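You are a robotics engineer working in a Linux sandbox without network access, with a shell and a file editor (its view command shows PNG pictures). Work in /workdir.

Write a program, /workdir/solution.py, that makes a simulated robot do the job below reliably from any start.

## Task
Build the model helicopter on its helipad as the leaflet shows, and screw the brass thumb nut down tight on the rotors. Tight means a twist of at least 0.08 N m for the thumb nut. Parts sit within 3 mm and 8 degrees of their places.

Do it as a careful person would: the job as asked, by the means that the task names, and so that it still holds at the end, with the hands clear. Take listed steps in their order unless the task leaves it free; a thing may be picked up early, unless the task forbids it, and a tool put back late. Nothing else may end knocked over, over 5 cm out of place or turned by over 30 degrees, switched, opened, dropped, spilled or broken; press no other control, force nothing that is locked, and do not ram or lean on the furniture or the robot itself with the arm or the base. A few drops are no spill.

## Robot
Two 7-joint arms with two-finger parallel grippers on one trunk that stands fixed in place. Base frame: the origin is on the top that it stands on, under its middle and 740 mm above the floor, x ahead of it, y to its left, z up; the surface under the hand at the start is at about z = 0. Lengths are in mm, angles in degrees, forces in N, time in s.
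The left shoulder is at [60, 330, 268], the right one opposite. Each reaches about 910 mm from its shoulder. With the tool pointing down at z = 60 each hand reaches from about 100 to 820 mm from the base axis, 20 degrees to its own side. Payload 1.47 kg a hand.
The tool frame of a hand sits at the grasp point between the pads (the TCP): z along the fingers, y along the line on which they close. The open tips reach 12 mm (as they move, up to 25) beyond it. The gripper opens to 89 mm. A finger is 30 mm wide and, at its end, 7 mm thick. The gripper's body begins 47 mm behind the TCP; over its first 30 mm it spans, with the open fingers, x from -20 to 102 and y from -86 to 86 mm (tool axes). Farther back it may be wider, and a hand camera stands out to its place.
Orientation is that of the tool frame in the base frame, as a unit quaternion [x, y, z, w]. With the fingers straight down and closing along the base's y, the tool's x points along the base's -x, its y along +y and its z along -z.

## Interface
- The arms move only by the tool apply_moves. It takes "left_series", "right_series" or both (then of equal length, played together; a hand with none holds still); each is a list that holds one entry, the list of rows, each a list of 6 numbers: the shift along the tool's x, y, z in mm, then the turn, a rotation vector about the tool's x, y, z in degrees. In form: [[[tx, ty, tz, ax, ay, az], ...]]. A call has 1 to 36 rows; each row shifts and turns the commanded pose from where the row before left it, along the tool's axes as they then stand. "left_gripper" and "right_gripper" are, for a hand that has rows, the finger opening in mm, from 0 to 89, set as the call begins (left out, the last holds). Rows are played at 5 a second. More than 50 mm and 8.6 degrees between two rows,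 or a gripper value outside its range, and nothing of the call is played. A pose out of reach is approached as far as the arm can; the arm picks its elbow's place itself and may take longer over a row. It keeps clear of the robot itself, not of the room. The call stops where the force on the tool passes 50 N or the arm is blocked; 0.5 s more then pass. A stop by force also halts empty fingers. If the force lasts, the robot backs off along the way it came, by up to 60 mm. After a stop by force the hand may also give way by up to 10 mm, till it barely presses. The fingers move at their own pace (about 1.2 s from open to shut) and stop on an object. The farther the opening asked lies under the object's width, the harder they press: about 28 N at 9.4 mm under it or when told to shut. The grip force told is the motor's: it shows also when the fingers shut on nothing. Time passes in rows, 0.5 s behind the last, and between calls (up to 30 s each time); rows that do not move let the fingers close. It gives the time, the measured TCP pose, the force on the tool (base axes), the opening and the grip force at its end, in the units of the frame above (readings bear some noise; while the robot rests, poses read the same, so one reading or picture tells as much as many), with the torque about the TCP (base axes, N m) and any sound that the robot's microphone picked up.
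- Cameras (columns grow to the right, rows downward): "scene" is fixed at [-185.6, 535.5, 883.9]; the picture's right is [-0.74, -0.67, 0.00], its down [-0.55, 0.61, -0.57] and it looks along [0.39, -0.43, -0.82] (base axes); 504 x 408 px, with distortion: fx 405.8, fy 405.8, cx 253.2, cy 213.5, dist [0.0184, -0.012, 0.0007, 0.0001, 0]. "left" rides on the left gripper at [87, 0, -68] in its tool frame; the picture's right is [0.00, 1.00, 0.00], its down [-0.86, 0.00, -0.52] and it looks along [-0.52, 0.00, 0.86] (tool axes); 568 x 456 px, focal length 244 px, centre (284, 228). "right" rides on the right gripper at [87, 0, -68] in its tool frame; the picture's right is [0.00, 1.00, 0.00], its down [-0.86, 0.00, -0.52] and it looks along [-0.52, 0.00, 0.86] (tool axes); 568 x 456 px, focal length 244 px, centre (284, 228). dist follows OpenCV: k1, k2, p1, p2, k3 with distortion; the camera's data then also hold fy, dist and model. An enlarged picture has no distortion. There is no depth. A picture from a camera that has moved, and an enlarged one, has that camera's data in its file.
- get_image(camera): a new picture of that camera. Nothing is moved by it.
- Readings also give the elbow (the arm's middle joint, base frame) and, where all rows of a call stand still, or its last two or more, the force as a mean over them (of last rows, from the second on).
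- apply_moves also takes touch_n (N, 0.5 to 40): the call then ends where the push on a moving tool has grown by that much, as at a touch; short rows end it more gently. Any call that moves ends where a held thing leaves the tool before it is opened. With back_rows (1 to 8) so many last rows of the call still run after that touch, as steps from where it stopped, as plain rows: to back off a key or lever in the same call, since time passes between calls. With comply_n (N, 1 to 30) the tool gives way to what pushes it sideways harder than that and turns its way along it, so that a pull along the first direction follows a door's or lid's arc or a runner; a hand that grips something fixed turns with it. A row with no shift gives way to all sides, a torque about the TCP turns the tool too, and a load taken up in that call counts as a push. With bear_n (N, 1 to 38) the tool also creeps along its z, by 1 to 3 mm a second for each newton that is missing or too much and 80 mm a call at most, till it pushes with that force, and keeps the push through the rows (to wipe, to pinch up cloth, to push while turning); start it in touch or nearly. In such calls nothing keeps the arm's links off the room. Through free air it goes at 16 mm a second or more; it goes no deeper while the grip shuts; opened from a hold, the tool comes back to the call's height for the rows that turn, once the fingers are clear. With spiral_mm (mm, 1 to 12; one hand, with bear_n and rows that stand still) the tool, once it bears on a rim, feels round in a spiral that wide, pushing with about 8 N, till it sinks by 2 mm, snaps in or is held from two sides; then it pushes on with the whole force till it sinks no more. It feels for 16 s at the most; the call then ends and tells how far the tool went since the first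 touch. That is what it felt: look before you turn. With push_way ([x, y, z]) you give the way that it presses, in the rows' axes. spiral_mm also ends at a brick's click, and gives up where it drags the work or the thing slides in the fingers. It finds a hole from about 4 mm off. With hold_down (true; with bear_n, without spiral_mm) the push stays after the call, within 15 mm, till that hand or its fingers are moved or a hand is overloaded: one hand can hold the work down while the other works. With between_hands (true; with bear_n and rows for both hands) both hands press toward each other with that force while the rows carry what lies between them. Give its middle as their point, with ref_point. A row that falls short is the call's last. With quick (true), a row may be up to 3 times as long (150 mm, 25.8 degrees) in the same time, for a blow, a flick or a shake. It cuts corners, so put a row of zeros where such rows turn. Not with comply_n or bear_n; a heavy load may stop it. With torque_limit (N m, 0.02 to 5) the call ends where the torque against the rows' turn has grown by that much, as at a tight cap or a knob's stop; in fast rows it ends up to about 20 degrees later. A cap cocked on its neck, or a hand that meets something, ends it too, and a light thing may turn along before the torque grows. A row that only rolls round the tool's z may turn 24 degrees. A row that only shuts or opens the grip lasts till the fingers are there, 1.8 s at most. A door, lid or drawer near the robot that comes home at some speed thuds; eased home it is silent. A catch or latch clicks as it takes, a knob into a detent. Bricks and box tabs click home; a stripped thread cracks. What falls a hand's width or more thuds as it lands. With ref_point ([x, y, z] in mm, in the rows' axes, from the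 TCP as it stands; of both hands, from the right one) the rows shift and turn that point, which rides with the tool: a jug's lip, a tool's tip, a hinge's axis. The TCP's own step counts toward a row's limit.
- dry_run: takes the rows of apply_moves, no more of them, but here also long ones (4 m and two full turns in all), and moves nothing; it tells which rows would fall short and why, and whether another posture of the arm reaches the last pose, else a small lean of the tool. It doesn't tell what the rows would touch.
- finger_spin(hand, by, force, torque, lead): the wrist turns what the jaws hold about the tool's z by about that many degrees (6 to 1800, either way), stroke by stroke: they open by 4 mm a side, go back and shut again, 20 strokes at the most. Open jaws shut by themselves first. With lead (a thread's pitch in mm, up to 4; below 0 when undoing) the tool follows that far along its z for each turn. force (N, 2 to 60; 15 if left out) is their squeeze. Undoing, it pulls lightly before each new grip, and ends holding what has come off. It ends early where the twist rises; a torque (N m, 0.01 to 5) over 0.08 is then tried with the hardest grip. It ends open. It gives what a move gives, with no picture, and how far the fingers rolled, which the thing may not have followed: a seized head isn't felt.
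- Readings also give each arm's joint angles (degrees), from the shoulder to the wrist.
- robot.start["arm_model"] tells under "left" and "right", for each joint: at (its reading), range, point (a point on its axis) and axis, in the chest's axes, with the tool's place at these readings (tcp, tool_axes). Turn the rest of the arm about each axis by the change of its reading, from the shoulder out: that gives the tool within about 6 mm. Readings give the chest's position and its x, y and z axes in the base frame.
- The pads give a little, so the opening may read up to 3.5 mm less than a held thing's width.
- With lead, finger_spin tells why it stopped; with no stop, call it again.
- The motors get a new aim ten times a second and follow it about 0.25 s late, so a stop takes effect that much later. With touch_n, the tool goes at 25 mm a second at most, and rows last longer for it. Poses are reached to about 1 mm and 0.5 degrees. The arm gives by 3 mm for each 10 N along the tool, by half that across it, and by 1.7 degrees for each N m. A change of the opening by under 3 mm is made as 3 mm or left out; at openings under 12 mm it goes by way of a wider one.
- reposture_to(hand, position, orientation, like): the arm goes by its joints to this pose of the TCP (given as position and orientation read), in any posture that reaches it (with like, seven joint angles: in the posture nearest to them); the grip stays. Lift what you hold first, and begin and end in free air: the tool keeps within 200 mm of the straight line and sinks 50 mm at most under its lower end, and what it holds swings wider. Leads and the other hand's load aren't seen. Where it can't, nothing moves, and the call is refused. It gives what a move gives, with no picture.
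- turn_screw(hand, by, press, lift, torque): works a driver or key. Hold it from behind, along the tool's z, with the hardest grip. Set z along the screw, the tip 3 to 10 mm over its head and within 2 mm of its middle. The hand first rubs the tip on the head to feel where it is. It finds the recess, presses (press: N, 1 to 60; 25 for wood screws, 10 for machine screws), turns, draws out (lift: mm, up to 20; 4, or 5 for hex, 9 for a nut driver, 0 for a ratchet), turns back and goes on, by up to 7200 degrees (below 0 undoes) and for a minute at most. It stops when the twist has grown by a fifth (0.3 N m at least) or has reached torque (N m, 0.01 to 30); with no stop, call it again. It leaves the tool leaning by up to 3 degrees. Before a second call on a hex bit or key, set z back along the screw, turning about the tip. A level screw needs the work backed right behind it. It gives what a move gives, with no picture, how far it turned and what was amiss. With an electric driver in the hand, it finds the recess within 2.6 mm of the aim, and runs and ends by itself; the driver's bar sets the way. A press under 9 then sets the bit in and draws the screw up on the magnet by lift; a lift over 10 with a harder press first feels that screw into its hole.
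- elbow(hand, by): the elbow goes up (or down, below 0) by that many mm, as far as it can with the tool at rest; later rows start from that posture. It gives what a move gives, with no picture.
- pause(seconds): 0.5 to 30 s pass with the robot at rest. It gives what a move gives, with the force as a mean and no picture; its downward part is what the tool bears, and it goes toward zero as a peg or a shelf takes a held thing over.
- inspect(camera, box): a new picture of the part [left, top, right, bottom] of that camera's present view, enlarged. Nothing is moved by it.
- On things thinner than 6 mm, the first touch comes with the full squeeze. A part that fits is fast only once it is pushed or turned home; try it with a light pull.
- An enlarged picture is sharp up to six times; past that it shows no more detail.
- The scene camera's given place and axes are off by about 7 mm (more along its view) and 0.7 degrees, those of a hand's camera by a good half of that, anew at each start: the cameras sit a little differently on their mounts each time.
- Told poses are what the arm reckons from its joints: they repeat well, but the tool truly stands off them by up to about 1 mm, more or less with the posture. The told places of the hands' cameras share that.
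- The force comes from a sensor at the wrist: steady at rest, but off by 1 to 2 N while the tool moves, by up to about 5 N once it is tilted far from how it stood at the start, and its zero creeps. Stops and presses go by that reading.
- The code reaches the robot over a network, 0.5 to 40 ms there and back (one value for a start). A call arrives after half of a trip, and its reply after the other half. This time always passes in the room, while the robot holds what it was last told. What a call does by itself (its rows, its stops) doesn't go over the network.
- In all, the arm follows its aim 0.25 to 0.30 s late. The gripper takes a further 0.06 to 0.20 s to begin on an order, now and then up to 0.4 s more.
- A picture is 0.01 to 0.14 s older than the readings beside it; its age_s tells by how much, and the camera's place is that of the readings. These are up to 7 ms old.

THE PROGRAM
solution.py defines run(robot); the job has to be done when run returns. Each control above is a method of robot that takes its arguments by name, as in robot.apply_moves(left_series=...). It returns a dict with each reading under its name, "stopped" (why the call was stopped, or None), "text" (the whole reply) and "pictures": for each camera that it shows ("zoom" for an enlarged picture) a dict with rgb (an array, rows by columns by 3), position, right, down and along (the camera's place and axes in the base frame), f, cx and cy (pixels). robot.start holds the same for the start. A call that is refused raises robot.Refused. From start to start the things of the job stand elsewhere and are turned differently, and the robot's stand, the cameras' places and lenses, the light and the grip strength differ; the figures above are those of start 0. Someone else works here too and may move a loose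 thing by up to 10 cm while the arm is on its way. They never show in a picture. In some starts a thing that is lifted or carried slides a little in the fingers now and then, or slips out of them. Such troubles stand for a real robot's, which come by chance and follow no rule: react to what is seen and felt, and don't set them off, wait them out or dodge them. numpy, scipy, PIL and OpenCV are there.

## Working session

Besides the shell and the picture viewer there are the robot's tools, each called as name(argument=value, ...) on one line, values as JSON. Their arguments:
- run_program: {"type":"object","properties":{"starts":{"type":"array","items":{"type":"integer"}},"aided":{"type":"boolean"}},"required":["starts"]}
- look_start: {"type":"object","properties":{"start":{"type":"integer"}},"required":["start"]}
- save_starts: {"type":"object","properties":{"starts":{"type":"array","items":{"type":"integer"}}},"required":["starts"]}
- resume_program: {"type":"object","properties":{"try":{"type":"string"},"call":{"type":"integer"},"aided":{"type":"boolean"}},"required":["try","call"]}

Start 0 reads:
clock: 0.0
left_position: [366.1, 283.6, 313.5]
left_orientation: [0.0, 1.0, -0.002, 0.0]
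left_ft_force: [0.0, 0.0, 0.0]
left_ft_torque: [0.0, 0.0, 0.0]
left_gripper_width: 88.8
left_finger_force: 0.0
left_joint angles: [78.4, -55.4, -43.4, 130.2, -34.5, 95.1, -133.5]
left_elbow: [51.2, 551.9, 466.1]
right_position: [389.0, -46.9, 326.1]
right_orientation: [0.0, 1.0, 0.0, 0.0]
right_ft_force: [0.0, 0.0, 0.0]
right_ft_torque: [0.0, 0.0, 0.0]
right_gripper_width: 88.8
right_finger_force: 0.0
right_joint angles: [36.4, -8.9, 3.9, 110.4, 0.6, 78.4, -139.8]
right_elbow: [63.0, -323.1, 566.0]
chest position: [-0.2, -0.1, 268.0]
chest axes: [[1.0, 0.0, 0.0], [0.0, 1.0, 0.0], [0.0, 0.0, 1.0]]
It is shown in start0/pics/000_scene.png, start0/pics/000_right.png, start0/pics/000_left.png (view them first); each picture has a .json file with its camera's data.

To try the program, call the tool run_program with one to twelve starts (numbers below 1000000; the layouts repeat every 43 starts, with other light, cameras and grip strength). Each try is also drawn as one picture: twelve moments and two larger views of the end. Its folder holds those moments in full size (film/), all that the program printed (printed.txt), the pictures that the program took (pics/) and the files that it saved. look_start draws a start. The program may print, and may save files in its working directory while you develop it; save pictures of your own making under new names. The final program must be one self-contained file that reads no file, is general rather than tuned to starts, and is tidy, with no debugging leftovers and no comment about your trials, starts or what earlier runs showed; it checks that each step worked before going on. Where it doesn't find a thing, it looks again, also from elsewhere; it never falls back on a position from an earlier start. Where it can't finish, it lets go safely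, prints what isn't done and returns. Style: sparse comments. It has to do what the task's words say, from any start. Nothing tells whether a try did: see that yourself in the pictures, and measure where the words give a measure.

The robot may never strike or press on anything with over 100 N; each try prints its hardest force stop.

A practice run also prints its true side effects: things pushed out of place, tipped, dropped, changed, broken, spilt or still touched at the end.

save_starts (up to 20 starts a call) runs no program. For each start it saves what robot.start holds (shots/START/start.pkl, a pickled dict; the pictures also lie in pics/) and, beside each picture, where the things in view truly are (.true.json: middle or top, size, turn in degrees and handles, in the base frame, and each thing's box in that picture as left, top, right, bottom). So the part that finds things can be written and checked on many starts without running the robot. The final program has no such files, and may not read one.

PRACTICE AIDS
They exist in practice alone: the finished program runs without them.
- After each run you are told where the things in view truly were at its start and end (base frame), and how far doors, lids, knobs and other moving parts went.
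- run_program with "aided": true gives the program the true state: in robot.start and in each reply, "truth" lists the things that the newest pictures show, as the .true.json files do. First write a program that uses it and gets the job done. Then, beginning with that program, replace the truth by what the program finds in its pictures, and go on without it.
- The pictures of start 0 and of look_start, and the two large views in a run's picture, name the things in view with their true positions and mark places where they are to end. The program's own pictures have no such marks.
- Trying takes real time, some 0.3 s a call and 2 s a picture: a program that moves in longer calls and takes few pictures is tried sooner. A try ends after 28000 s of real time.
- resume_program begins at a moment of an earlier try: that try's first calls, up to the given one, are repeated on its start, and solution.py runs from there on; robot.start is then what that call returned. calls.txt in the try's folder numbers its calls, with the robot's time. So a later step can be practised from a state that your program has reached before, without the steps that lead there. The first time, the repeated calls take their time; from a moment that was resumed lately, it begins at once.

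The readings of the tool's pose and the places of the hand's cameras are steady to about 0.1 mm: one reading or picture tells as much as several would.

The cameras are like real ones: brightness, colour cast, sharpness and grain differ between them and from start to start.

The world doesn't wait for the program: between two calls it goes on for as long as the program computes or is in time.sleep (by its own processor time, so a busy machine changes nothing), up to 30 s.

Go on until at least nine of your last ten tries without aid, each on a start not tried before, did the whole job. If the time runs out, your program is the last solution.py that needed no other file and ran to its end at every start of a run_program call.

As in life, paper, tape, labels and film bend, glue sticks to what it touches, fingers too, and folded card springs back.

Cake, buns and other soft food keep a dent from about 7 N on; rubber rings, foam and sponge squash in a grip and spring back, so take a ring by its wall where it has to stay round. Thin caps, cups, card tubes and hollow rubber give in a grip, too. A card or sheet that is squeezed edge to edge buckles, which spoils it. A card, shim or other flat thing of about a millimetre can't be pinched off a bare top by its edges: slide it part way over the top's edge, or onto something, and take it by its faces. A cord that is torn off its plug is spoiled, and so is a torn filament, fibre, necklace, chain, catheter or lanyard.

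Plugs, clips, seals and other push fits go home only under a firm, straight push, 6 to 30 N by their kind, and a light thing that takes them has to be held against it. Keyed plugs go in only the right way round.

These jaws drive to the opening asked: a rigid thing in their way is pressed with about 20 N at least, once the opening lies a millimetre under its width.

```bash
cd /workdir; ls -laR . | head -50; cat start0/pics/*.json; nproc; free -g; python3 -V; python3 -c "import cv2, scipy, numpy; print(cv2.__version__, scipy.__version__, numpy.__version__)"; pip list 2>/dev/null
```

```text
.:
total 16
drwxr-xr-x  4 agent agent 4096 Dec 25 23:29 .
drwxr-xr-x 22 root  root  4096 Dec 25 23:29 ..
drwxr-xr-x  2 agent agent 4096 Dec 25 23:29 pics
drwxr-xr-x  3 agent agent 4096 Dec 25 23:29 start0

./pics:
total 8
drwxr-xr-x 2 agent agent 4096 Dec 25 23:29 .
drwxr-xr-x 4 agent agent 4096 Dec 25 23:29 ..

./start0:
total 12
drwxr-xr-x 3 agent agent 4096 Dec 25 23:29 .
drwxr-xr-x 4 agent agent 4096 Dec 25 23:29 ..
drwxr-xr-x 2 agent agent 4096 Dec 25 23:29 pics

./start0/pics:
total 1004
drwxr-xr-x 2 agent agent   4096 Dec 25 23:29 .
drwxr-xr-x 3 agent agent   4096 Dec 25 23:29 ..
-rw-r--r-- 1 agent agent    192 Jan  1  1970 000_left.json
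-rw-r--r-- 1 agent agent 333738 Jan  1  1970 000_left.png
-rw-r--r-- 1 agent agent    194 Jan  1  1970 000_right.json
-rw-r--r-- 1 agent agent 364759 Jan  1  1970 000_right.png
-rw-r--r-- 1 agent agent    274 Jan  1  1970 000_scene.json
-rw-r--r-- 1 agent agent 301393 Jan  1  1970 000_scene.png
{"position": [278.6, 284.1, 381.2], "right": [0.0008, 1.0, -0.0041], "down": [0.8555, 0.0015, 0.5178], "along": [0.5178, -0.004, -0.8555], "f": 244.3, "cx": 284.0, "cy": 228.0, "age_s": 0.078}{"position": [301.9, -47.6, 394.3], "right": [0.0006, 1.0, -0.0006], "down": [0.8553, -0.0001, 0.5181], "along": [0.5181, -0.0009, -0.8553], "f": 244.3, "cx": 284.0, "cy": 228.0, "age_s": 0.075}{"position": [-185.6, 535.5, 883.9], "right": [-0.7411, -0.6713, 0.0], "down": [-0.5495, 0.6066, -0.5746], "along": [0.3858, -0.4259, -0.8184], "f": 405.8, "cx": 253.2, "cy": 213.5, "fy": 405.8, "dist": [0.0184, -0.012, 0.0007, 0.0001, 0], "model": "radial", "age_s": 0.095}2
               total        used        free      shared  buff/cache   available
Mem:               3           0           3           0           0           3
Swap:              0           0           0
Python 3.13.15
4.12.0 1.16.1 2.3.5
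```

View /workdir/start0/pics/000_scene.png

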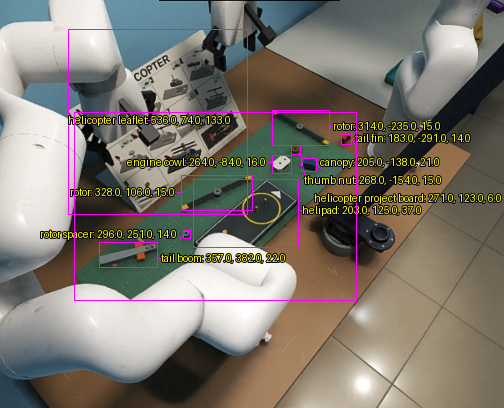

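View /workdir/start0/pics/000_right.png

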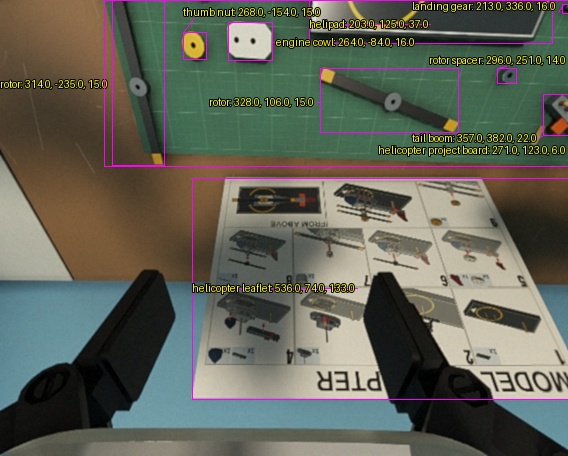

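View /workdir/start0/pics/000_left.png

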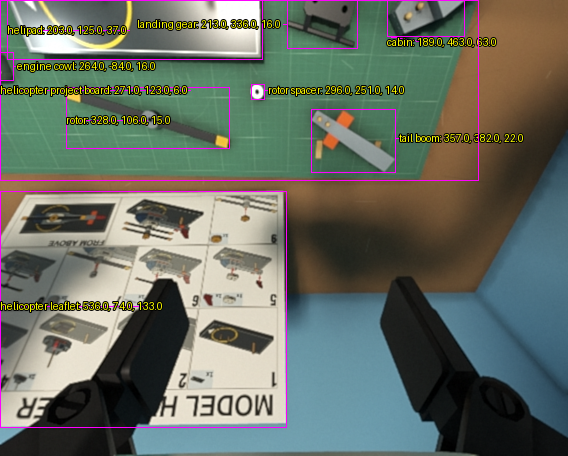

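save_starts(starts=[0,1,2,3,4,5,6,7,8,9,10,11])

```text
shots/0: start.pkl, pics/000_scene.true.json, pics/000_right.true.json, pics/000_left.true.json
shots/1: start.pkl, pics/000_scene.true.json, pics/000_right.true.json, pics/000_left.true.json
shots/2: start.pkl, pics/000_scene.true.json, pics/000_right.true.json, pics/000_left.true.json
shots/3: start.pkl, pics/000_scene.true.json, pics/000_right.true.json, pics/000_left.true.json
shots/4: start.pkl, pics/000_scene.true.json, pics/000_right.true.json, pics/000_left.true.json
shots/5: start.pkl, pics/000_scene.true.json, pics/000_right.true.json, pics/000_left.true.json
shots/6: start.pkl, pics/000_scene.true.json, pics/000_right.true.json, pics/000_left.true.json
shots/7: start.pkl, pics/000_scene.true.json, pics/000_right.true.json, pics/000_left.true.json
shots/8: start.pkl, pics/000_scene.true.json, pics/000_right.true.json, pics/000_left.true.json
shots/9: start.pkl, pics/000_scene.true.json, pics/000_right.true.json, pics/000_left.true.json
shots/10: start.pkl, pics/000_scene.true.json, pics/000_right.true.json, pics/000_left.true.json
shots/11: start.pkl, pics/000_scene.true.json, pics/000_right.true.json, pics/000_left.true.json
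```

```bash
cd /workdir; ls -R shots | head -30; cat shots/0/pics/*.true.json | head -300; python3 -c "
import pickle
d=pickle.load(open('shots/0/start.pkl','rb'))
for k,v in d.items():
    if k=='pictures':
        for c,p in v.items(): print(c,{a:(b if a!='rgb' else b.shape) for a,b in p.items()})
    else: print(k,repr(v))
"
```

```text
shots:
0
1
10
11
2
3
4
5
6
7
8
9

shots/0:
pics
start.pkl

shots/0/pics:
000_left.json
000_left.png
000_left.true.json
000_right.json
000_right.png
000_right.true.json
000_scene.json
000_scene.png
000_scene.true.json

shots/1:
{"time_s": 0.0, "things": [{"name": "helipad", "centre": [203.0, 125.0, 37.0], "size": [270.0, 110.0, 57.0], "yaw": -91.0, "tilt": 0, "foot_top_z": [8.0, 65.0], "box": [7, 0, 262, 59]}, {"name": "landing gear", "centre": [213.0, 336.0, 16.0], "size": [84.0, 56.0, 15.0], "yaw": 76.0, "tilt": 0, "foot_top_z": [8.0, 23.0], "box": [287, 0, 357, 48]}, {"name": "cabin", "centre": [189.0, 463.0, 63.0], "size": [130.0, 44.0, 110.0], "yaw": 128.0, "tilt": 0, "foot_top_z": [8.0, 118.0], "box": [387, 0, 464, 36]}, {"name": "canopy", "centre": [205.0, -138.0, 21.0], "size": [34.0, 42.0, 25.0], "yaw": -66.0, "tilt": 0, "foot_top_z": [8.0, 33.0]}, {"name": "tail boom", "centre": [357.0, 382.0, 22.0], "size": [132.0, 48.0, 24.0], "yaw": 59.0, "tilt": 2, "foot_top_z": [8.0, 36.0], "box": [311, 109, 395, 172]}, {"name": "tail fin", "centre": [183.0, -291.0, 14.0], "size": [34.0, 14.0, 33.0], "yaw": 79.0, "tilt": 80, "foot_top_z": [-6.0, 33.0]}, {"name": "engine cowl", "centre": [264.0, -84.0, 16.0], "size": [52.0, 34.0, 16.0], "yaw": 87.0, "tilt": 0, "foot_top_z": [8.0, 24.0], "box": [0, 52, 13, 80]}, {"name": "rotor", "centre": [328.0, 106.0, 15.0], "size": [208.0, 22.0, 14.0], "yaw": -108.0, "tilt": 0, "foot_top_z": [8.0, 22.0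], "box": [66, 87, 229, 148]}, {"name": "rotor", "centre": [314.0, -235.0, 15.0], "size": [208.0, 22.0, 14.0], "yaw": 0.0, "tilt": 0, "foot_top_z": [8.0, 22.0]}, {"name": "rotor spacer", "centre": [296.0, 251.0, 14.0], "size": [16.0, 16.0, 12.0], "yaw": 71.0, "tilt": 0, "foot_top_z": [8.0, 20.0], "box": [251, 84, 264, 99]}, {"name": "thumb nut", "centre": [268.0, -154.0, 15.0], "size": [26.0, 26.0, 13.0], "yaw": 39.0, "tilt": 0, "foot_top_z": [8.0, 21.0]}, {"name": "helicopter leaflet", "centre": [536.0, 74.0, 133.0], "size": [420.0, 193.0, 265.0], "yaw": -89.0, "tilt": 0, "foot_top_z": [0.0, 265.0], "box": [0, 191, 286, 427]}, {"name": "helicopter project board", "centre": [271.0, 123.0, 6.0], "size": [760.0, 280.0, 11.0], "yaw": -91.0, "tilt": 0, "foot_top_z": [0.0, 11.0], "box": [0, 0, 478, 180]}]}{"time_s": 0.0, "things": [{"name": "helipad", "centre": [203.0, 125.0, 37.0], "size": [270.0, 110.0, 57.0], "yaw": -91.0, "tilt": 0, "foot_top_z": [8.0, 65.0], "box": [309, 0, 552, 43]}, {"name": "landing gear", "centre": [213.0, 336.0, 16.0], "size": [84.0, 56.0, 15.0], "yaw": 76.0, "tilt": 0, "foot_top_z": [8.0, 23.0], "box": [562, 4, 568, 13]}, {"name": "cabin", "centre": [189.0, 463.0, 63.0], "size": [130.0, 44.0, 110.0], "yaw": 128.0, "tilt": 0, "foot_top_z": [8.0, 118.0]}, {"name": "canopy", "centre": [205.0, -138.0, 21.0], "size": [34.0, 42.0, 25.0], "yaw": -66.0, "tilt": 0, "foot_top_z": [8.0, 33.0]}, {"name": "tail boom", "centre": [357.0, 382.0, 22.0], "size": [132.0, 48.0, 24.0], "yaw": 59.0, "tilt": 2, "foot_top_z": [8.0, 36.0], "box": [543, 94, 568, 135]}, {"name": "tail fin", "centre": [183.0, -291.0, 14.0], "size": [34.0, 14.0, 33.0], "yaw": 79.0, "tilt": 80, "foot_top_z": [-6.0, 33.0]}, {"name": "engine cowl", "centre": [264.0, -84.0, 16.0], "size": [52.0, 34.0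, 16.0], "yaw": 87.0, "tilt": 0, "foot_top_z": [8.0, 24.0], "box": [228, 22, 272, 60]}, {"name": "rotor", "centre": [328.0, 106.0, 15.0], "size": [208.0, 22.0, 14.0], "yaw": -108.0, "tilt": 0, "foot_top_z": [8.0, 22.0], "box": [320, 68, 458, 132]}, {"name": "rotor", "centre": [314.0, -235.0, 15.0], "size": [208.0, 22.0, 14.0], "yaw": 0.0, "tilt": 0, "foot_top_z": [8.0, 22.0], "box": [112, 0, 164, 165]}, {"name": "rotor spacer", "centre": [296.0, 251.0, 14.0], "size": [16.0, 16.0, 12.0], "yaw": 71.0, "tilt": 0, "foot_top_z": [8.0, 20.0], "box": [497, 68, 516, 83]}, {"name": "thumb nut", "centre": [268.0, -154.0, 15.0], "size": [26.0, 26.0, 13.0], "yaw": 39.0, "tilt": 0, "foot_top_z": [8.0, 21.0], "box": [183, 32, 206, 59]}, {"name": "helicopter leaflet", "centre": [536.0, 74.0, 133.0], "size": [420.0, 193.0, 265.0], "yaw": -89.0, "tilt": 0, "foot_top_z": [0.0, 265.0], "box": [192, 178, 568, 399]}, {"name": "helicopter project board", "centre": [271.0, 123.0, 6.0], "size": [760.0, 280.0, 11.0], "yaw": -91.0, "tilt": 0, "foot_top_z": [0.0, 11.0], "box": [104, 0, 568, 166]}]}{"time_s": 0.0, "things": [{"name": "helipad", "centre": [203.0, 125.0, 37.0], "size": [270.0, 110.0, 57.0], "yaw": -91.0, "tilt": 0, "foot_top_z": [8.0, 65.0], "box": [193, 179, 298, 247]}, {"name": "landing gear", "centre": [213.0, 336.0, 16.0], "size": [84.0, 56.0, 15.0], "yaw": 76.0, "tilt": 0, "foot_top_z": [8.0, 23.0]}, {"name": "cabin", "centre": [189.0, 463.0, 63.0], "size": [130.0, 44.0, 110.0], "yaw": 128.0, "tilt": 0, "foot_top_z": [8.0, 118.0]}, {"name": "canopy", "centre": [205.0, -138.0, 21.0], "size": [34.0, 42.0, 25.0], "yaw": -66.0, "tilt": 0, "foot_top_z": [8.0, 33.0], "box": [301, 158, 316, 171]}, {"name": "tail boom", "centre": [357.0, 382.0, 22.0], "size": [132.0, 48.0, 24.0], "yaw":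 59.0, "tilt": 2, "foot_top_z": [8.0, 36.0], "box": [99, 242, 157, 267]}, {"name": "tail fin", "centre": [183.0, -291.0, 14.0], "size": [34.0, 14.0, 33.0], "yaw": 79.0, "tilt": 80, "foot_top_z": [-6.0, 33.0], "box": [341, 134, 351, 144]}, {"name": "engine cowl", "centre": [264.0, -84.0, 16.0], "size": [52.0, 34.0, 16.0], "yaw": 87.0, "tilt": 0, "foot_top_z": [8.0, 24.0], "box": [272, 155, 291, 173]}, {"name": "rotor", "centre": [328.0, 106.0, 15.0], "size": [208.0, 22.0, 14.0], "yaw": -108.0, "tilt": 0, "foot_top_z": [8.0, 22.0], "box": [181, 175, 252, 210]}, {"name": "rotor", "centre": [314.0, -235.0, 15.0], "size": [208.0, 22.0, 14.0], "yaw": 0.0, "tilt": 0, "foot_top_z": [8.0, 22.0], "box": [272, 110, 329, 145]}, {"name": "rotor spacer", "centre": [296.0, 251.0, 14.0], "size": [16.0, 16.0, 12.0], "yaw": 71.0, "tilt": 0, "foot_top_z": [8.0, 20.0], "box": [183, 230, 190, 238]}, {"name": "thumb nut", "centre": [268.0, -154.0, 15.0], "size": [26.0, 26.0, 13.0], "yaw": 39.0, "tilt": 0, "foot_top_z": [8.0, 21.0], "box": [291, 145, 300, 154]}, {"name": "helicopter leaflet", "centre": [536.0, 74.0, 133.0], "size": [420.0, 193.0, 265.0], "yaw": -89.0, "tilt": 0, "foot_top_z": [0.0, 265.0], "box": [68, 29, 247, 214]}, {"name": "helicopter project board", "centre": [271.0, 123.0, 6.0], "size": [760.0, 280.0, 11.0], "yaw": -91.0, "tilt": 0, "foot_top_z": [0.0, 11.0], "box": [74, 112, 356, 300]}]}stopped None
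text 'clock: 0.0\nleft_position: [366.1, 283.6, 313.5]\nleft_orientation: [0.0, 1.0, -0.002, 0.0]\nleft_ft_force: [0.0, 0.0, 0.0]\nleft_ft_torque: [0.0, 0.0, 0.0]\nleft_gripper_width: 88.8\nleft_finger_force: 0.0\nleft_joint angles: [78.4, -55.4, -43.4, 130.2, -34.5, 95.1, -133.5]\nleft_elbow: [51.2, 551.9, 466.1]\nright_position: [389.0, -46.9, 326.1]\nright_orientation: [0.0, 1.0, 0.0, 0.0]\nright_ft_force: [0.0, 0.0, 0.0]\nright_ft_torque: [0.0, 0.0, 0.0]\nright_gripper_width: 88.8\nright_finger_force: 0.0\nright_joint angles: [36.4, -8.9, 3.9, 110.4, 0.6, 78.4, -139.8]\nright_elbow: [63.0, -323.1, 566.0]\nchest position: [-0.2, -0.1, 268.0]\nchest axes: [[1.0, 0.0, 0.0], [0.0, 1.0, 0.0], [0.0, 0.0, 1.0]]'
clock 0.0
left_position [366.1, 283.6, 313.5]
left_orientation [0.0, 1.0, -0.002, 0.0]
left_ft_force [0.0, 0.0, 0.0]
left_ft_torque [0.0, 0.0, 0.0]
left_gripper_width 88.8
left_finger_force 0.0
left_joint angles [78.4, -55.4, -43.4, 130.2, -34.5, 95.1, -133.5]
left_elbow [51.2, 551.9, 466.1]
right_position [389.0, -46.9, 326.1]
right_orientation [0.0, 1.0, 0.0, 0.0]
right_ft_force [0.0, 0.0, 0.0]
right_ft_torque [0.0, 0.0, 0.0]
right_gripper_width 88.8
right_finger_force 0.0
right_joint angles [36.4, -8.9, 3.9, 110.4, 0.6, 78.4, -139.8]
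right_elbow [63.0, -323.1, 566.0]
chest position [-0.2, -0.1, 268.0]
chest axes [[1.0, 0.0, 0.0], [0.0, 1.0, 0.0], [0.0, 0.0, 1.0]]
scene {'position': array([-185.6,  535.5,  883.9]), 'right': array([-0.7411, -0.6713,  0.    ]), 'down': array([-0.5495,  0.6066, -0.5746]), 'along': array([ 0.3858, -0.4259, -0.8184]), 'f': 405.8, 'cx': 253.2, 'cy': 213.5, 'fy': 405.8, 'dist': array([ 0.0184, -0.012 ,  0.0007,  0.0001,  0.    ]), 'model': 'radial', 'age_s': 0.095, 'rgb': (408, 504, 3)}
right {'position': array([301.9, -47.6, 394.3]), 'right': array([ 6.e-04,  1.e+00, -6.e-04]), 'down': array([ 8.553e-01, -1.000e-04,  5.181e-01]), 'along': array([ 0.5181, -0.0009, -0.8553]), 'f': 244.3, 'cx': 284.0, 'cy': 228.0, 'age_s': 0.075, 'rgb': (456, 568, 3)}
left {'position': array([278.6, 284.1, 381.2]), 'right': array([ 8.0e-04,  1.0e+00, -4.1e-03]), 'down': array([0.8555, 0.0015, 0.5178]), 'along': array([ 0.5178, -0.004 , -0.8555]), 'f': 244.3, 'cx': 284.0, 'cy': 228.0, 'age_s': 0.078, 'rgb': (456, 568, 3)}
arm_model {'left': {'at': [78.36, -55.44, -43.44, 130.18, -34.52, 95.09, -133.49], 'range': [[-175.0, 175.0], [-116.0, 118.0], [-175.0, 175.0], [-3.0, 181.0], [-175.0, 175.0], [-95.0, 178.0], [-175.0, 175.0]], 'point': [[60.0, 330.0, 0.0], [60.0, 330.0, 0.0], [11.3, 566.3, 166.3], [51.0, 552.4, 197.6], [313.7, 339.4, 292.3], [313.7, 339.4, 292.3], [366.0, 284.0, 195.4]], 'axis': [[0.0, 0.0, -1.0], [0.9794, 0.2017, 0.0], [0.1661, -0.8066, -0.5673], [0.6325, 0.5285, -0.5662], [-0.6852, 0.7226, -0.0909], [0.7258, 0.6879, -0.0023], [0.0002, 0.0031, 1.0]], 'slides': [False, False, False, False, False, False, False], 'tcp': [366.0, 283.5, 45.6], 'tool_axes': [[-1.0, 0.0004, 0.0002], [0.0004, 1.0, -0.0031], [-0.0002, -0.0031, -1.0]]}, 'right': {'at': [36.42, -8.91, 3.93, 110.43, 0.62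, 78.42, -139.82], 'range': [[-175.0, 175.0], [-116.0, 118.0], [-175.0, 175.0], [-3.0, 181.0], [-175.0, 175.0], [-95.0, 178.0], [-175.0, 175.0]], 'point': [[60.0, -330.0, 0.0], [60.0, -330.0, 0.0], [23.5, -356.9, 289.5], [63.0, -323.3, 297.6], [330.7, -96.2, 305.0], [330.7, -96.2, 305.0], [388.8, -47.1, 208.1]], 'axis': [[0.0, 0.0, 1.0], [-0.5937, 0.8047, 0.0], [-0.1246, -0.092, 0.9879], [-0.6468, 0.7626, -0.0106], [0.7486, 0.6321, -0.2], [-0.6452, 0.7641, 0.0], [0.0006, 0.0006, -1.0]], 'slides': [False, False, False, False, False, False, False], 'tcp': [388.9, -47.0, 58.3], 'tool_axes': [[-1.0, 0.0, -0.0006], [0.0, 1.0, 0.0006], [0.0006, 0.0006, -1.0]]}}
```

```bash
cd /workdir; cat > solution.py <<'EOF'
import numpy as np
def run(robot):
    print([a for a in dir(robot) if not a.startswith('__')])
    r = robot.inspect(camera='right', box=[190,170,570,400])
    print(r['text']); print({k:(v if k!='rgb' else v.shape) for k,v in r['pictures']['zoom'].items()})
    print(r.keys())
    for y in (175,230,285):
        for x in (200,290,380,470):
            robot.inspect(camera='right', box=[x,y,x+95,y+76])
    robot.inspect(camera='scene', box=[60,20,260,220])
    robot.inspect(camera='scene', box=[180,100,360,250])
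    r=robot.get_image(camera='left')
    print(r['text'])
EOF
python3 - <<'EOF'
import json,glob
for s in range(12):
    t=json.load(open(f'/workdir/shots/{s}/pics/000_scene.true.json'))
    print('start',s)
    for th in t['things']:
        print('  ',th['name'],th['centre'],th['size'],th['yaw'],th['tilt'],th['foot_top_z'], [k for k in th if k not in ('name','centre','size','yaw','tilt','foot_top_z','box')])
EOF
```

```text
start 0
   helipad [203.0, 125.0, 37.0] [270.0, 110.0, 57.0] -91.0 0 [8.0, 65.0] []
   landing gear [213.0, 336.0, 16.0] [84.0, 56.0, 15.0] 76.0 0 [8.0, 23.0] []
   cabin [189.0, 463.0, 63.0] [130.0, 44.0, 110.0] 128.0 0 [8.0, 118.0] []
   canopy [205.0, -138.0, 21.0] [34.0, 42.0, 25.0] -66.0 0 [8.0, 33.0] []
   tail boom [357.0, 382.0, 22.0] [132.0, 48.0, 24.0] 59.0 2 [8.0, 36.0] []
   tail fin [183.0, -291.0, 14.0] [34.0, 14.0, 33.0] 79.0 80 [-6.0, 33.0] []
   engine cowl [264.0, -84.0, 16.0] [52.0, 34.0, 16.0] 87.0 0 [8.0, 24.0] []
   rotor [328.0, 106.0, 15.0] [208.0, 22.0, 14.0] -108.0 0 [8.0, 22.0] []
   rotor [314.0, -235.0, 15.0] [208.0, 22.0, 14.0] 0.0 0 [8.0, 22.0] []
   rotor spacer [296.0, 251.0, 14.0] [16.0, 16.0, 12.0] 71.0 0 [8.0, 20.0] []
   thumb nut [268.0, -154.0, 15.0] [26.0, 26.0, 13.0] 39.0 0 [8.0, 21.0] []
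   helicopter leaflet [536.0, 74.0, 133.0] [420.0, 193.0, 265.0] -89.0 0 [0.0, 265.0] []
   helicopter project board [271.0, 123.0, 6.0] [760.0, 280.0, 11.0] -91.0 0 [0.0, 11.0] []
start 1
   helipad [217.0, 5.0, 37.0] [270.0, 110.0, 57.0] -90.0 0 [8.0, 65.0] []
   landing gear [334.0, 117.0, 16.0] [84.0, 56.0, 15.0] -136.0 0 [8.0, 23.0] []
   cabin [265.0, 307.0, 63.0] [130.0, 44.0, 110.0] -90.0 0 [8.0, 118.0] []
   canopy [228.0, -342.0, 21.0] [34.0, 42.0, 25.0] -113.0 0 [8.0, 33.0] []
   tail boom [352.0, 297.0, 20.0] [132.0, 48.0, 24.0] 86.0 0 [8.0, 32.0] []
   tail fin [270.0, -395.0, 17.0] [34.0, 14.0, 33.0] -12.0 0 [0.0, 33.0] []
   engine cowl [281.0, -185.0, 16.0] [52.0, 34.0, 16.0] -104.0 0 [8.0, 24.0] []
   rotor [420.0, 55.0, 15.0] [208.0, 22.0, 14.0] -84.0 0 [8.0, 22.0] []
   rotor [350.0, -235.0, 15.0] [208.0, 22.0, 14.0] -90.0 0 [8.0, 22.0] []
   rotor spacer [183.0, 319.0, 14.0] [16.0, 16.0, 12.0] 176.0 0 [8.0, 20.0] []
   thumb nut [287.0, -287.0, 15.0] [26.0, 26.0, 13.0] 158.0 0 [8.0, 21.0] []
   helicopter leaflet [555.0, 5.0, 133.0] [420.0, 193.0, 265.0] -90.0 0 [0.0, 265.0] []
   helicopter project board [285.0, 5.0, 6.0] [760.0, 280.0, 11.0] -90.0 0 [0.0, 11.0] []
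start 2
   helipad [232.0, -57.0, 37.0] [270.0, 110.0, 57.0] 104.0 0 [8.0, 65.0] []
   landing gear [402.0, 193.0, 16.0] [84.0, 56.0, 15.0] -46.0 0 [8.0, 23.0] []
   cabin [281.0, 211.0, 63.0] [130.0, 44.0, 110.0] -84.0 0 [8.0, 118.0] []
   canopy [200.0, -283.0, 21.0] [34.0, 42.0, 25.0] 161.0 0 [8.0, 33.0] []
   tail boom [438.0, 330.0, 20.0] [132.0, 48.0, 24.0] -61.0 0 [8.0, 32.0] []
   tail fin [257.0, -431.0, 19.0] [34.0, 14.0, 33.0] 89.0 21 [-2.0, 41.0] []
   engine cowl [327.0, -294.0, 16.0] [52.0, 34.0, 16.0] -9.0 0 [8.0, 24.0] []
   rotor [393.0, -7.0, 15.0] [208.0, 22.0, 14.0] 82.0 0 [8.0, 22.0] []
   rotor [442.0, -330.0, 15.0] [208.0, 22.0, 14.0] -94.0 0 [8.0, 22.0] []
   rotor spacer [225.0, 239.0, 14.0] [16.0, 16.0, 12.0] -47.0 0 [8.0, 20.0] []
   thumb nut [302.0, -374.0, 15.0] [26.0, 26.0, 13.0] 2.0 0 [8.0, 21.0] []
   helicopter leaflet [598.0, -2.0, 133.0] [420.0, 193.0, 265.0] -87.0 0 [0.0, 265.0] []
   helicopter project board [331.0, -35.0, 6.0] [760.0, 280.0, 11.0] -90.0 0 [0.0, 11.0] []
start 3
   helipad [191.0, 150.0, 34.0] [270.0, 110.0, 57.0] -32.0 3 [-1.0, 70.0] []
   landing gear [350.0, 343.0, 16.0] [84.0, 56.0, 15.0] 60.0 0 [8.0, 23.0] []
   cabin [337.0, 507.0, 63.0] [130.0, 44.0, 110.0] -75.0 0 [8.0, 118.0] []
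   canopy [227.0, -191.0, 21.0] [34.0, 42.0, 25.0] 128.0 0 [8.0, 33.0] []
   tail boom [428.0, 477.0, 22.0] [132.0, 48.0, 24.0] 88.0 2 [8.0, 37.0] []
   tail fin [267.0, 4.0, 25.0] [34.0, 14.0, 33.0] -170.0 0 [8.0, 41.0] []
   engine cowl [489.0, -118.0, 13.0] [52.0, 34.0, 16.0] -24.0 12 [-1.0, 27.0] []
   rotor [400.0, 175.0, 15.0] [208.0, 22.0, 14.0] -90.0 0 [8.0, 22.0] []
   rotor [473.0, 71.0, 15.0] [208.0, 22.0, 14.0] 87.0 0 [8.0, 22.0] []
   rotor spacer [484.0, 371.0, 9.0] [16.0, 16.0, 12.0] -4.0 34 [0.0, 19.0] []
   thumb nut [339.0, -74.0, 15.0] [26.0, 26.0, 13.0] 138.0 0 [8.0, 21.0] []
   helicopter leaflet [604.0, 150.0, 133.0] [420.0, 193.0, 265.0] -90.0 0 [0.0, 265.0] []
   helicopter project board [335.0, 155.0, 6.0] [760.0, 280.0, 11.0] -90.0 0 [0.0, 11.0] []
start 4
   helipad [250.0, 115.0, 37.0] [270.0, 110.0, 57.0] -113.0 0 [8.0, 65.0] []
   landing gear [287.0, 329.0, 16.0] [84.0, 56.0, 15.0] 29.0 0 [8.0, 23.0] []
   cabin [257.0, 482.0, 63.0] [130.0, 44.0, 110.0] 151.0 0 [8.0, 118.0] []
   canopy [181.0, -186.0, 17.0] [34.0, 42.0, 25.0] 122.0 15 [-2.0, 36.0] []
   tail boom [416.0, 469.0, 20.0] [132.0, 48.0, 24.0] -162.0 0 [8.0, 32.0] []
   tail fin [274.0, -187.0, 25.0] [34.0, 14.0, 33.0] -72.0 0 [8.0, 41.0] []
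   engine cowl [431.0, -100.0, 16.0] [52.0, 34.0, 16.0] 73.0 0 [8.0, 24.0] []
   rotor [406.0, 170.0, 15.0] [208.0, 22.0, 14.0] -84.0 0 [8.0, 22.0] []
   rotor [465.0, -192.0, 15.0] [208.0, 22.0, 14.0] -13.0 0 [8.0, 22.0] []
   rotor spacer [413.0, 391.0, 14.0] [16.0, 16.0, 12.0] -7.0 0 [8.0, 20.0] []
   thumb nut [465.0, -39.0, 15.0] [26.0, 26.0, 13.0] 49.0 0 [8.0, 21.0] []
   helicopter leaflet [598.0, 93.0, 133.0] [420.0, 193.0, 265.0] -90.0 0 [0.0, 265.0] []
   helicopter project board [333.0, 124.0, 6.0] [760.0, 280.0, 11.0] -89.0 0 [0.0, 11.0] []
start 5
   helipad [267.0, 18.0, 37.0] [270.0, 110.0, 57.0] -90.0 0 [8.0, 65.0] []
   landing gear [216.0, 285.0, 16.0] [84.0, 56.0, 15.0] -76.0 0 [8.0, 23.0] []
   cabin [316.0, 320.0, 63.0] [130.0, 44.0, 110.0] -90.0 0 [8.0, 118.0] []
   canopy [246.0, -257.0, 21.0] [34.0, 42.0, 25.0] 164.0 0 [8.0, 33.0] []
   tail boom [419.0, 356.0, 20.0] [132.0, 48.0, 24.0] 177.0 0 [8.0, 32.0] []
   tail fin [295.0, -398.0, 6.0] [34.0, 14.0, 33.0] 173.0 101 [-4.0, 16.0] []
   engine cowl [454.0, -22.0, 16.0] [52.0, 34.0, 16.0] 124.0 0 [8.0, 24.0] []
   rotor [381.0, 63.0, 15.0] [208.0, 22.0, 14.0] -84.0 0 [8.0, 22.0] []
   rotor [389.0, -199.0, 15.0] [208.0, 22.0, 14.0] -100.0 0 [8.0, 22.0] []
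   rotor spacer [178.0, -16.0, 7.0] [16.0, 16.0, 12.0] -79.0 90 [-3.0, 18.0] []
   thumb nut [481.0, -259.0, 10.0] [26.0, 26.0, 13.0] 55.0 43 [-7.0, 28.0] []
   helicopter leaflet [600.0, 0.0, 133.0] [420.0, 193.0, 265.0] -91.0 0 [0.0, 265.0] []
   helicopter project board [335.0, 18.0, 6.0] [760.0, 280.0, 11.0] -90.0 0 [0.0, 11.0] []
start 6
   helipad [236.0, -114.0, 37.0] [270.0, 110.0, 57.0] -113.0 0 [8.0, 65.0] []
   landing gear [240.0, 113.0, 16.0] [84.0, 56.0, 15.0] -90.0 0 [8.0, 23.0] []
   cabin [236.0, 261.0, 63.0] [130.0, 44.0, 110.0] -130.0 0 [8.0, 118.0] []
   canopy [275.0, -368.0, 21.0] [34.0, 42.0, 25.0] 168.0 0 [8.0, 33.0] []
   tail boom [396.0, 275.0, 21.0] [132.0, 48.0, 24.0] 110.0 2 [6.0, 35.0] []
   tail fin [231.0, -507.0, 6.0] [34.0, 14.0, 33.0] -2.0 101 [-4.0, 16.0] []
   engine cowl [450.0, -339.0, 16.0] [52.0, 34.0, 16.0] 153.0 0 [8.0, 24.0] []
   rotor [426.0, -73.0, 15.0] [208.0, 22.0, 14.0] -94.0 0 [8.0, 22.0] []
   rotor [392.0, -333.0, 15.0] [208.0, 22.0, 14.0] -90.0 0 [8.0, 22.0] []
   rotor spacer [485.0, 19.0, 6.0] [16.0, 16.0, 12.0] -132.0 0 [0.0, 12.0] []
   thumb nut [342.0, -443.0, 15.0] [26.0, 26.0, 13.0] -26.0 0 [8.0, 21.0] []
   helicopter leaflet [606.0, -54.0, 133.0] [420.0, 193.0, 265.0] -90.0 0 [0.0, 265.0] []
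   helicopter project board [329.0, -92.0, 6.0] [760.0, 280.0, 11.0] -90.0 0 [0.0, 11.0] []
start 7
   helipad [183.0, -39.0, 35.0] [270.0, 110.0, 57.0] 84.0 6 [-1.0, 71.0] []
   landing gear [223.0, 172.0, 16.0] [84.0, 56.0, 15.0] -86.0 0 [8.0, 23.0] []
   cabin [252.0, 267.0, 63.0] [130.0, 44.0, 110.0] 170.0 0 [8.0, 118.0] []
   canopy [301.0, -429.0, 16.0] [34.0, 42.0, 25.0] -156.0 13 [-1.0, 34.0] []
   tail boom [424.0, 313.0, 20.0] [132.0, 48.0, 24.0] -152.0 0 [8.0, 32.0] []
   tail fin [212.0, -367.0, 25.0] [34.0, 14.0, 33.0] -40.0 0 [8.0, 41.0] []
   engine cowl [458.0, -268.0, 16.0] [52.0, 34.0, 16.0] 73.0 0 [8.0, 24.0] []
   rotor [407.0, -36.0, 15.0] [208.0, 22.0, 14.0] -123.0 0 [8.0, 22.0] []
   rotor [406.0, -263.0, 15.0] [208.0, 22.0, 14.0] -86.0 0 [8.0, 22.0] []
   rotor spacer [332.0, 112.0, 14.0] [16.0, 16.0, 12.0] -143.0 0 [8.0, 20.0] []
   thumb nut [470.0, -191.0, 15.0] [26.0, 26.0, 13.0] 174.0 0 [8.0, 21.0] []
   helicopter project board [326.0, -27.0, 6.0] [760.0, 280.0, 11.0] -86.0 0 [0.0, 11.0] []
   helicopter leaflet [608.0, -65.0, 133.0] [420.0, 193.0, 265.0] -92.0 0 [0.0, 265.0] []
start 8
   helipad [223.0, -38.0, 37.0] [270.0, 110.0, 57.0] -91.0 0 [8.0, 65.0] []
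   landing gear [149.0, 245.0, 15.0] [84.0, 56.0, 15.0] 159.0 9 [0.0, 30.0] []
   cabin [274.0, 264.0, 63.0] [130.0, 44.0, 110.0] -91.0 0 [8.0, 118.0] []
   canopy [188.0, -431.0, 18.0] [34.0, 42.0, 25.0] 5.0 14 [0.0, 35.0] []
   tail boom [395.0, 242.0, 21.0] [132.0, 48.0, 24.0] 169.0 9 [5.0, 37.0] []
   tail fin [298.0, -446.0, 17.0] [34.0, 14.0, 33.0] -99.0 0 [0.0, 33.0] []
   engine cowl [282.0, -280.0, 16.0] [52.0, 34.0, 16.0] 64.0 0 [8.0, 24.0] []
   rotor [399.0, -31.0, 15.0] [208.0, 22.0, 14.0] 88.0 0 [8.0, 22.0] []
   rotor [354.0, -279.0, 15.0] [208.0, 22.0, 14.0] -91.0 0 [8.0, 22.0] []
   rotor spacer [405.0, 118.0, 14.0] [16.0, 16.0, 12.0] 32.0 0 [8.0, 20.0] []
   thumb nut [391.0, -317.0, 15.0] [26.0, 26.0, 13.0] 5.0 0 [8.0, 21.0] []
   helicopter leaflet [555.0, -28.0, 133.0] [420.0, 193.0, 265.0] -91.0 0 [0.0, 265.0] []
   helicopter project board [291.0, -38.0, 6.0] [760.0, 280.0, 11.0] -91.0 0 [0.0, 11.0] []
start 9
   helipad [258.0, -50.0, 37.0] [270.0, 110.0, 57.0] -89.0 0 [8.0, 65.0] []
   landing gear [186.0, 226.0, 16.0] [84.0, 56.0, 15.0] -176.0 0 [8.0, 23.0] []
   cabin [232.0, 328.0, 63.0] [130.0, 44.0, 110.0] 140.0 0 [8.0, 118.0] []
   canopy [253.0, -237.0, 21.0] [34.0, 42.0, 25.0] -72.0 0 [8.0, 33.0] []
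   tail boom [361.0, 309.0, 20.0] [132.0, 48.0, 24.0] 98.0 0 [8.0, 32.0] []
   tail fin [217.0, -321.0, 25.0] [34.0, 14.0, 33.0] -171.0 0 [8.0, 41.0] []
   engine cowl [422.0, -219.0, 16.0] [52.0, 34.0, 16.0] -63.0 0 [8.0, 24.0] []
   rotor [421.0, 17.0, 15.0] [208.0, 22.0, 14.0] 91.0 0 [8.0, 22.0] []
   rotor [321.0, -393.0, 15.0] [208.0, 22.0, 14.0] -165.0 0 [8.0, 22.0] []
   rotor spacer [319.0, 117.0, 14.0] [16.0, 16.0, 12.0] -78.0 0 [8.0, 20.0] []
   thumb nut [349.0, -50.0, 15.0] [26.0, 26.0, 13.0] 78.0 0 [8.0, 21.0] []
   helicopter project board [326.0, -49.0, 6.0] [760.0, 280.0, 11.0] -89.0 0 [0.0, 11.0] []
   helicopter leaflet [599.0, -29.0, 133.0] [420.0, 193.0, 265.0] -93.0 0 [0.0, 265.0] []
start 10
   helipad [166.0, -7.0, 37.0] [270.0, 110.0, 57.0] -105.0 0 [8.0, 65.0] []
   landing gear [245.0, 273.0, 16.0] [84.0, 56.0, 15.0] 18.0 0 [8.0, 23.0] []
   cabin [212.0, 385.0, 63.0] [130.0, 44.0, 110.0] 21.0 0 [8.0, 118.0] []
   canopy [186.0, -203.0, 21.0] [34.0, 42.0, 25.0] -92.0 0 [8.0, 33.0] []
   tail boom [392.0, 270.0, 23.0] [132.0, 48.0, 24.0] -92.0 0 [11.0, 35.0] []
   engine cowl [339.0, -159.0, 16.0] [52.0, 34.0, 16.0] -5.0 0 [8.0, 24.0] []
   rotor [450.0, 42.0, 11.0] [208.0, 22.0, 14.0] -94.0 90 [-4.0, 27.0] []
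   rotor [396.0, -311.0, 15.0] [208.0, 22.0, 14.0] 44.0 0 [8.0, 22.0] []
   rotor spacer [334.0, 162.0, 14.0] [16.0, 16.0, 12.0] -178.0 0 [8.0, 20.0] []
   thumb nut [279.0, -344.0, 15.0] [26.0, 26.0, 13.0] 57.0 0 [8.0, 21.0] []
   helicopter leaflet [559.0, 13.0, 133.0] [420.0, 193.0, 265.0] -91.0 0 [0.0, 265.0] []
   helicopter project board [288.0, 12.0, 6.0] [760.0, 280.0, 11.0] -92.0 0 [0.0, 11.0] []
start 11
   helipad [267.0, -45.0, 37.0] [270.0, 110.0, 57.0] -90.0 0 [8.0, 65.0] []
   landing gear [205.0, 165.0, 16.0] [84.0, 56.0, 15.0] 36.0 0 [8.0, 23.0] []
   cabin [306.0, 322.0, 63.0] [130.0, 44.0, 110.0] -60.0 0 [8.0, 118.0] []
   canopy [231.0, -238.0, 21.0] [34.0, 42.0, 25.0] -119.0 0 [8.0, 33.0] []
   tail boom [469.0, 287.0, 20.0] [132.0, 48.0, 24.0] 143.0 0 [8.0, 32.0] []
   tail fin [286.0, -230.0, 25.0] [34.0, 14.0, 33.0] -3.0 0 [8.0, 41.0] []
   engine cowl [454.0, -300.0, 16.0] [52.0, 34.0, 16.0] 102.0 0 [8.0, 24.0] []
   rotor [389.0, -50.0, 15.0] [208.0, 22.0, 14.0] 78.0 0 [8.0, 22.0] []
   rotor [400.0, -285.0, 15.0] [208.0, 22.0, 14.0] -90.0 0 [8.0, 22.0] []
   rotor spacer [383.0, 197.0, 14.0] [16.0, 16.0, 12.0] 81.0 0 [8.0, 20.0] []
   thumb nut [336.0, -277.0, 15.0] [26.0, 26.0, 13.0] -107.0 0 [8.0, 21.0] []
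   helicopter project board [335.0, -45.0, 6.0] [760.0, 280.0, 11.0] -90.0 0 [0.0, 11.0] []
   helicopter leaflet [604.0, -38.0, 133.0] [420.0, 193.0, 265.0] -87.0 0 [0.0, 265.0] []
```

run_program(starts=[0], aided=true)

```text
start 0: the program crashed; ended at 0 s after 1 calls; force stops 0; side effects: none; picture: runs/002_start0/film.png
truly, at the start (base frame, mm): helipad middle [203.0, 125.0, 37.0], turned -91.0 degrees; landing gear middle [213.0, 336.0, 16.0], turned 76.0 degrees; cabin middle [189.0, 463.0, 63.0], turned 128.0 degrees; canopy middle [205.0, -138.0, 21.0], turned -66.0 degrees; tail boom middle [357.0, 382.0, 22.0], turned 59.0 degrees; tail fin middle [183.0, -291.0, 14.0], turned 79.0 degrees; engine cowl middle [264.0, -84.0, 16.0], turned 87.0 degrees; rotor middle [328.0, 106.0, 15.0], turned -108.0 degrees; rotor middle [314.0, -235.0, 15.0], turned 0.0 degrees; rotor spacer middle [296.0, 251.0, 14.0], turned 71.0 degrees; thumb nut middle [268.0, -154.0, 15.0], turned 39.0 degrees; helicopter leaflet middle [536.0, 74.0, 133.0], turned -89.0 degrees; helicopter project board middle [271.0, 123.0, 6.0], turned -91.0 degrees
truly, at the end (base frame, mm): helipad middle [203.0, 125.0, 37.0], turned -91.0 degrees; landing gear middle [213.0, 336.0, 16.0], turned 76.0 degrees; cabin middle [189.0, 463.0, 63.0], turned 128.0 degrees; canopy middle [205.0, -138.0, 21.0], turned -66.0 degrees; tail boom middle [357.0, 382.0, 22.0], turned 59.0 degrees; tail fin middle [183.0, -291.0, 14.0], turned 79.0 degrees; engine cowl middle [264.0, -84.0, 16.0], turned 87.0 degrees; rotor middle [328.0, 106.0, 15.0], turned -108.0 degrees; rotor middle [314.0, -235.0, 15.0], turned 0.0 degrees; rotor spacer middle [296.0, 251.0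, 14.0], turned 71.0 degrees; thumb nut middle [268.0, -154.0, 15.0], turned 39.0 degrees; helicopter leaflet middle [536.0, 74.0, 133.0], turned -89.0 degrees; helicopter project board middle [271.0, 123.0, 6.0], turned -91.0 degrees
['Refused', '_answer', '_n', 'start']
Traceback (most recent call last):
  File "solution.py", line 4, in run
    r = robot.inspect(camera='right', box=[190,170,570,400])
Refused: 570 is not a number from 0 to 568
```

```bash
cd /workdir; cat > solution.py <<'EOF'
import numpy as np
def run(robot):
    r = robot.inspect(camera='right', box=[190,170,568,400])
    print(r['text']); print({k:(v if k!='rgb' else v.shape) for k,v in r['pictures']['zoom'].items()})
    print(r.keys()); print(r.get('truth'))
    for y in (175,230,285):
        for x in (200,290,380,470):
            robot.inspect(camera='right', box=[x,y,x+95,y+76])
    robot.inspect(camera='scene', box=[60,20,260,220])
    robot.inspect(camera='scene', box=[180,100,360,250])
    r=robot.get_image(camera='left')
    print(r['text'])
EOF
```

```text
(no output)
```

run_program(starts=[0], aided=true)

```text
start 0: the program ran to its end; ended at 0 s after 16 calls; force stops 0; side effects: none; picture: runs/003_start0/film.png
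truly, at the start (base frame, mm): helipad middle [203.0, 125.0, 37.0], turned -91.0 degrees; landing gear middle [213.0, 336.0, 16.0], turned 76.0 degrees; cabin middle [189.0, 463.0, 63.0], turned 128.0 degrees; canopy middle [205.0, -138.0, 21.0], turned -66.0 degrees; tail boom middle [357.0, 382.0, 22.0], turned 59.0 degrees; tail fin middle [183.0, -291.0, 14.0], turned 79.0 degrees; engine cowl middle [264.0, -84.0, 16.0], turned 87.0 degrees; rotor middle [328.0, 106.0, 15.0], turned -108.0 degrees; rotor middle [314.0, -235.0, 15.0], turned 0.0 degrees; rotor spacer middle [296.0, 251.0, 14.0], turned 71.0 degrees; thumb nut middle [268.0, -154.0, 15.0], turned 39.0 degrees; helicopter leaflet middle [536.0, 74.0, 133.0], turned -89.0 degrees; helicopter project board middle [271.0, 123.0, 6.0], turned -91.0 degrees
truly, at the end (base frame, mm): helipad middle [203.0, 125.0, 37.0], turned -91.0 degrees; landing gear middle [213.0, 336.0, 16.0], turned 76.0 degrees; cabin middle [189.0, 463.0, 63.0], turned 128.0 degrees; canopy middle [205.0, -138.0, 21.0], turned -66.0 degrees; tail boom middle [357.0, 382.0, 22.0], turned 59.0 degrees; tail fin middle [183.0, -291.0, 14.0], turned 79.0 degrees; engine cowl middle [264.0, -84.0, 16.0], turned 87.0 degrees; rotor middle [328.0, 106.0, 15.0], turned -108.0 degrees; rotor middle [314.0, -235.0, 15.0], turned 0.0 degrees; rotor spacer middle [296.0, 251.0, 14.0], turned 71.0 degrees; thumb nut middle [268.0, -154.0, 15.0], turned 39.0 degrees; helicopter leaflet middle [536.0, 74.0, 133.0], turned -89.0 degrees; helicopter project board middle [271.0, 123.0, 6.0], turned -91.0 degrees
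1.50 times; it has an f, cx and cy of its own
{'position': array([301.9, -47.5, 394.3]), 'right': array([ 8.e-04,  1.e+00, -6.e-04]), 'down': array([ 8.554e-01, -3.000e-04,  5.181e-01]), 'along': array([ 0.5181, -0.001 , -0.8554]), 'f': 367.2, 'cx': 141.2, 'cy': 142.3, 'age_s': 0.072, 'rgb': (456, 568, 3)}
dict_keys(['stopped', 'text', '1.50 times; it has an f, cx and cy of its own', 'truth', 'pictures'])
[{'name': 'helipad', 'centre': [203.0, 125.0, 37.0], 'size': [270.0, 110.0, 57.0], 'yaw': -91.0, 'tilt': 0, 'foot_top_z': [8.0, 65.0]}, {'name': 'landing gear', 'centre': [213.0, 336.0, 16.0], 'size': [84.0, 56.0, 15.0], 'yaw': 76.0, 'tilt': 0, 'foot_top_z': [8.0, 23.0]}, {'name': 'cabin', 'centre': [189.0, 463.0, 63.0], 'size': [130.0, 44.0, 110.0], 'yaw': 128.0, 'tilt': 0, 'foot_top_z': [8.0, 118.0]}, {'name': 'canopy', 'centre': [205.0, -138.0, 21.0], 'size': [34.0, 42.0, 25.0], 'yaw': -66.0, 'tilt': 0, 'foot_top_z': [8.0, 33.0]}, {'name': 'tail boom', 'centre': [357.0, 382.0, 22.0], 'size': [132.0, 48.0, 24.0], 'yaw': 59.0, 'tilt': 2, 'foot_top_z': [8.0, 36.0]}, {'name': 'tail fin', 'centre': [183.0, -291.0, 14.0], 'size': [34.0, 14.0, 33.0], 'yaw': 79.0, 'tilt': 80, 'foot_top_z': [-6.0, 33.0]}, {'name': 'engine cowl', 'centre': [264.0, -84.0, 16.0], 'size': [52.0, 34.0, 16.0], 'yaw': 87.0, 'tilt': 0, 'foot_top_z': [8.0, 24.0]}, {'name': 'rotor', 'centre': [328.0, 106.0, 15.0], 'size': [208.0, 22.0, 14.0], 'yaw': -108.0, 'tilt': 0, 'foot_top_z': [8.0, 22.0]}, {'name': 'rotor', 'centre': [314.0, -235.0, 15.0], 'size': [208.0, 22.0, 14.0], 'yaw': 0.0, 'tilt': 0, 'foot_top_z': [8.0, 22.0]}, {'name': 'rotor spacer', 'centre': [296.0, 251.0, 14.0], 'size': [16.0, 16.0, 12.0], 'yaw': 71.0, 'tilt': 0, 'foot_top_z': [8.0, 20.0]}, {'name': 'thumb nut', 'centre': [268.0, -154.0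, 15.0], 'size': [26.0, 26.0, 13.0], 'yaw': 39.0, 'tilt': 0, 'foot_top_z': [8.0, 21.0]}, {'name': 'helicopter leaflet', 'centre': [536.0, 74.0, 133.0], 'size': [420.0, 193.0, 265.0], 'yaw': -89.0, 'tilt': 0, 'foot_top_z': [0.0, 265.0]}, {'name': 'helicopter project board', 'centre': [271.0, 123.0, 6.0], 'size': [760.0, 280.0, 11.0], 'yaw': -91.0, 'tilt': 0, 'foot_top_z': [0.0, 11.0]}]
taken
```

```bash
cd /workdir; ls -R runs/003_start0 | head -80; cat runs/003_start0/calls.txt
```

```text
runs/003_start0:
calls.txt
film
film.png
pics
printed.txt
solution.py

runs/003_start0/film:
00_0s.png
01_0s.png
02_0s.png
03_0s.png
04_0s.png
05_0s.png
06_0s.png
07_0s.png
08_0s.png
09_0s.png
10_0s.png
11_0s.png

runs/003_start0/pics:
000_left.json
000_left.png
000_right.json
000_right.png
000_scene.json
000_scene.png
001_zoom.json
001_zoom.png
002_zoom.json
002_zoom.png
003_zoom.json
003_zoom.png
004_zoom.json
004_zoom.png
005_zoom.json
005_zoom.png
006_zoom.json
006_zoom.png
007_zoom.json
007_zoom.png
008_zoom.json
008_zoom.png
009_zoom.json
009_zoom.png
010_zoom.json
010_zoom.png
011_zoom.json
011_zoom.png
012_zoom.json
012_zoom.png
013_zoom.json
013_zoom.png
014_zoom.json
014_zoom.png
015_zoom.json
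015_zoom.png
016_left.json
016_left.png
1 0.0 s inspect
2 0.0 s inspect
3 0.1 s inspect
4 0.1 s inspect
5 0.1 s inspect
6 0.1 s inspect
7 0.1 s inspect
8 0.1 s inspect
9 0.1 s inspect
10 0.1 s inspect
11 0.2 s inspect
12 0.2 s inspect
13 0.2 s inspect
14 0.2 s inspect
15 0.2 s inspect
16 0.2 s get_image
```

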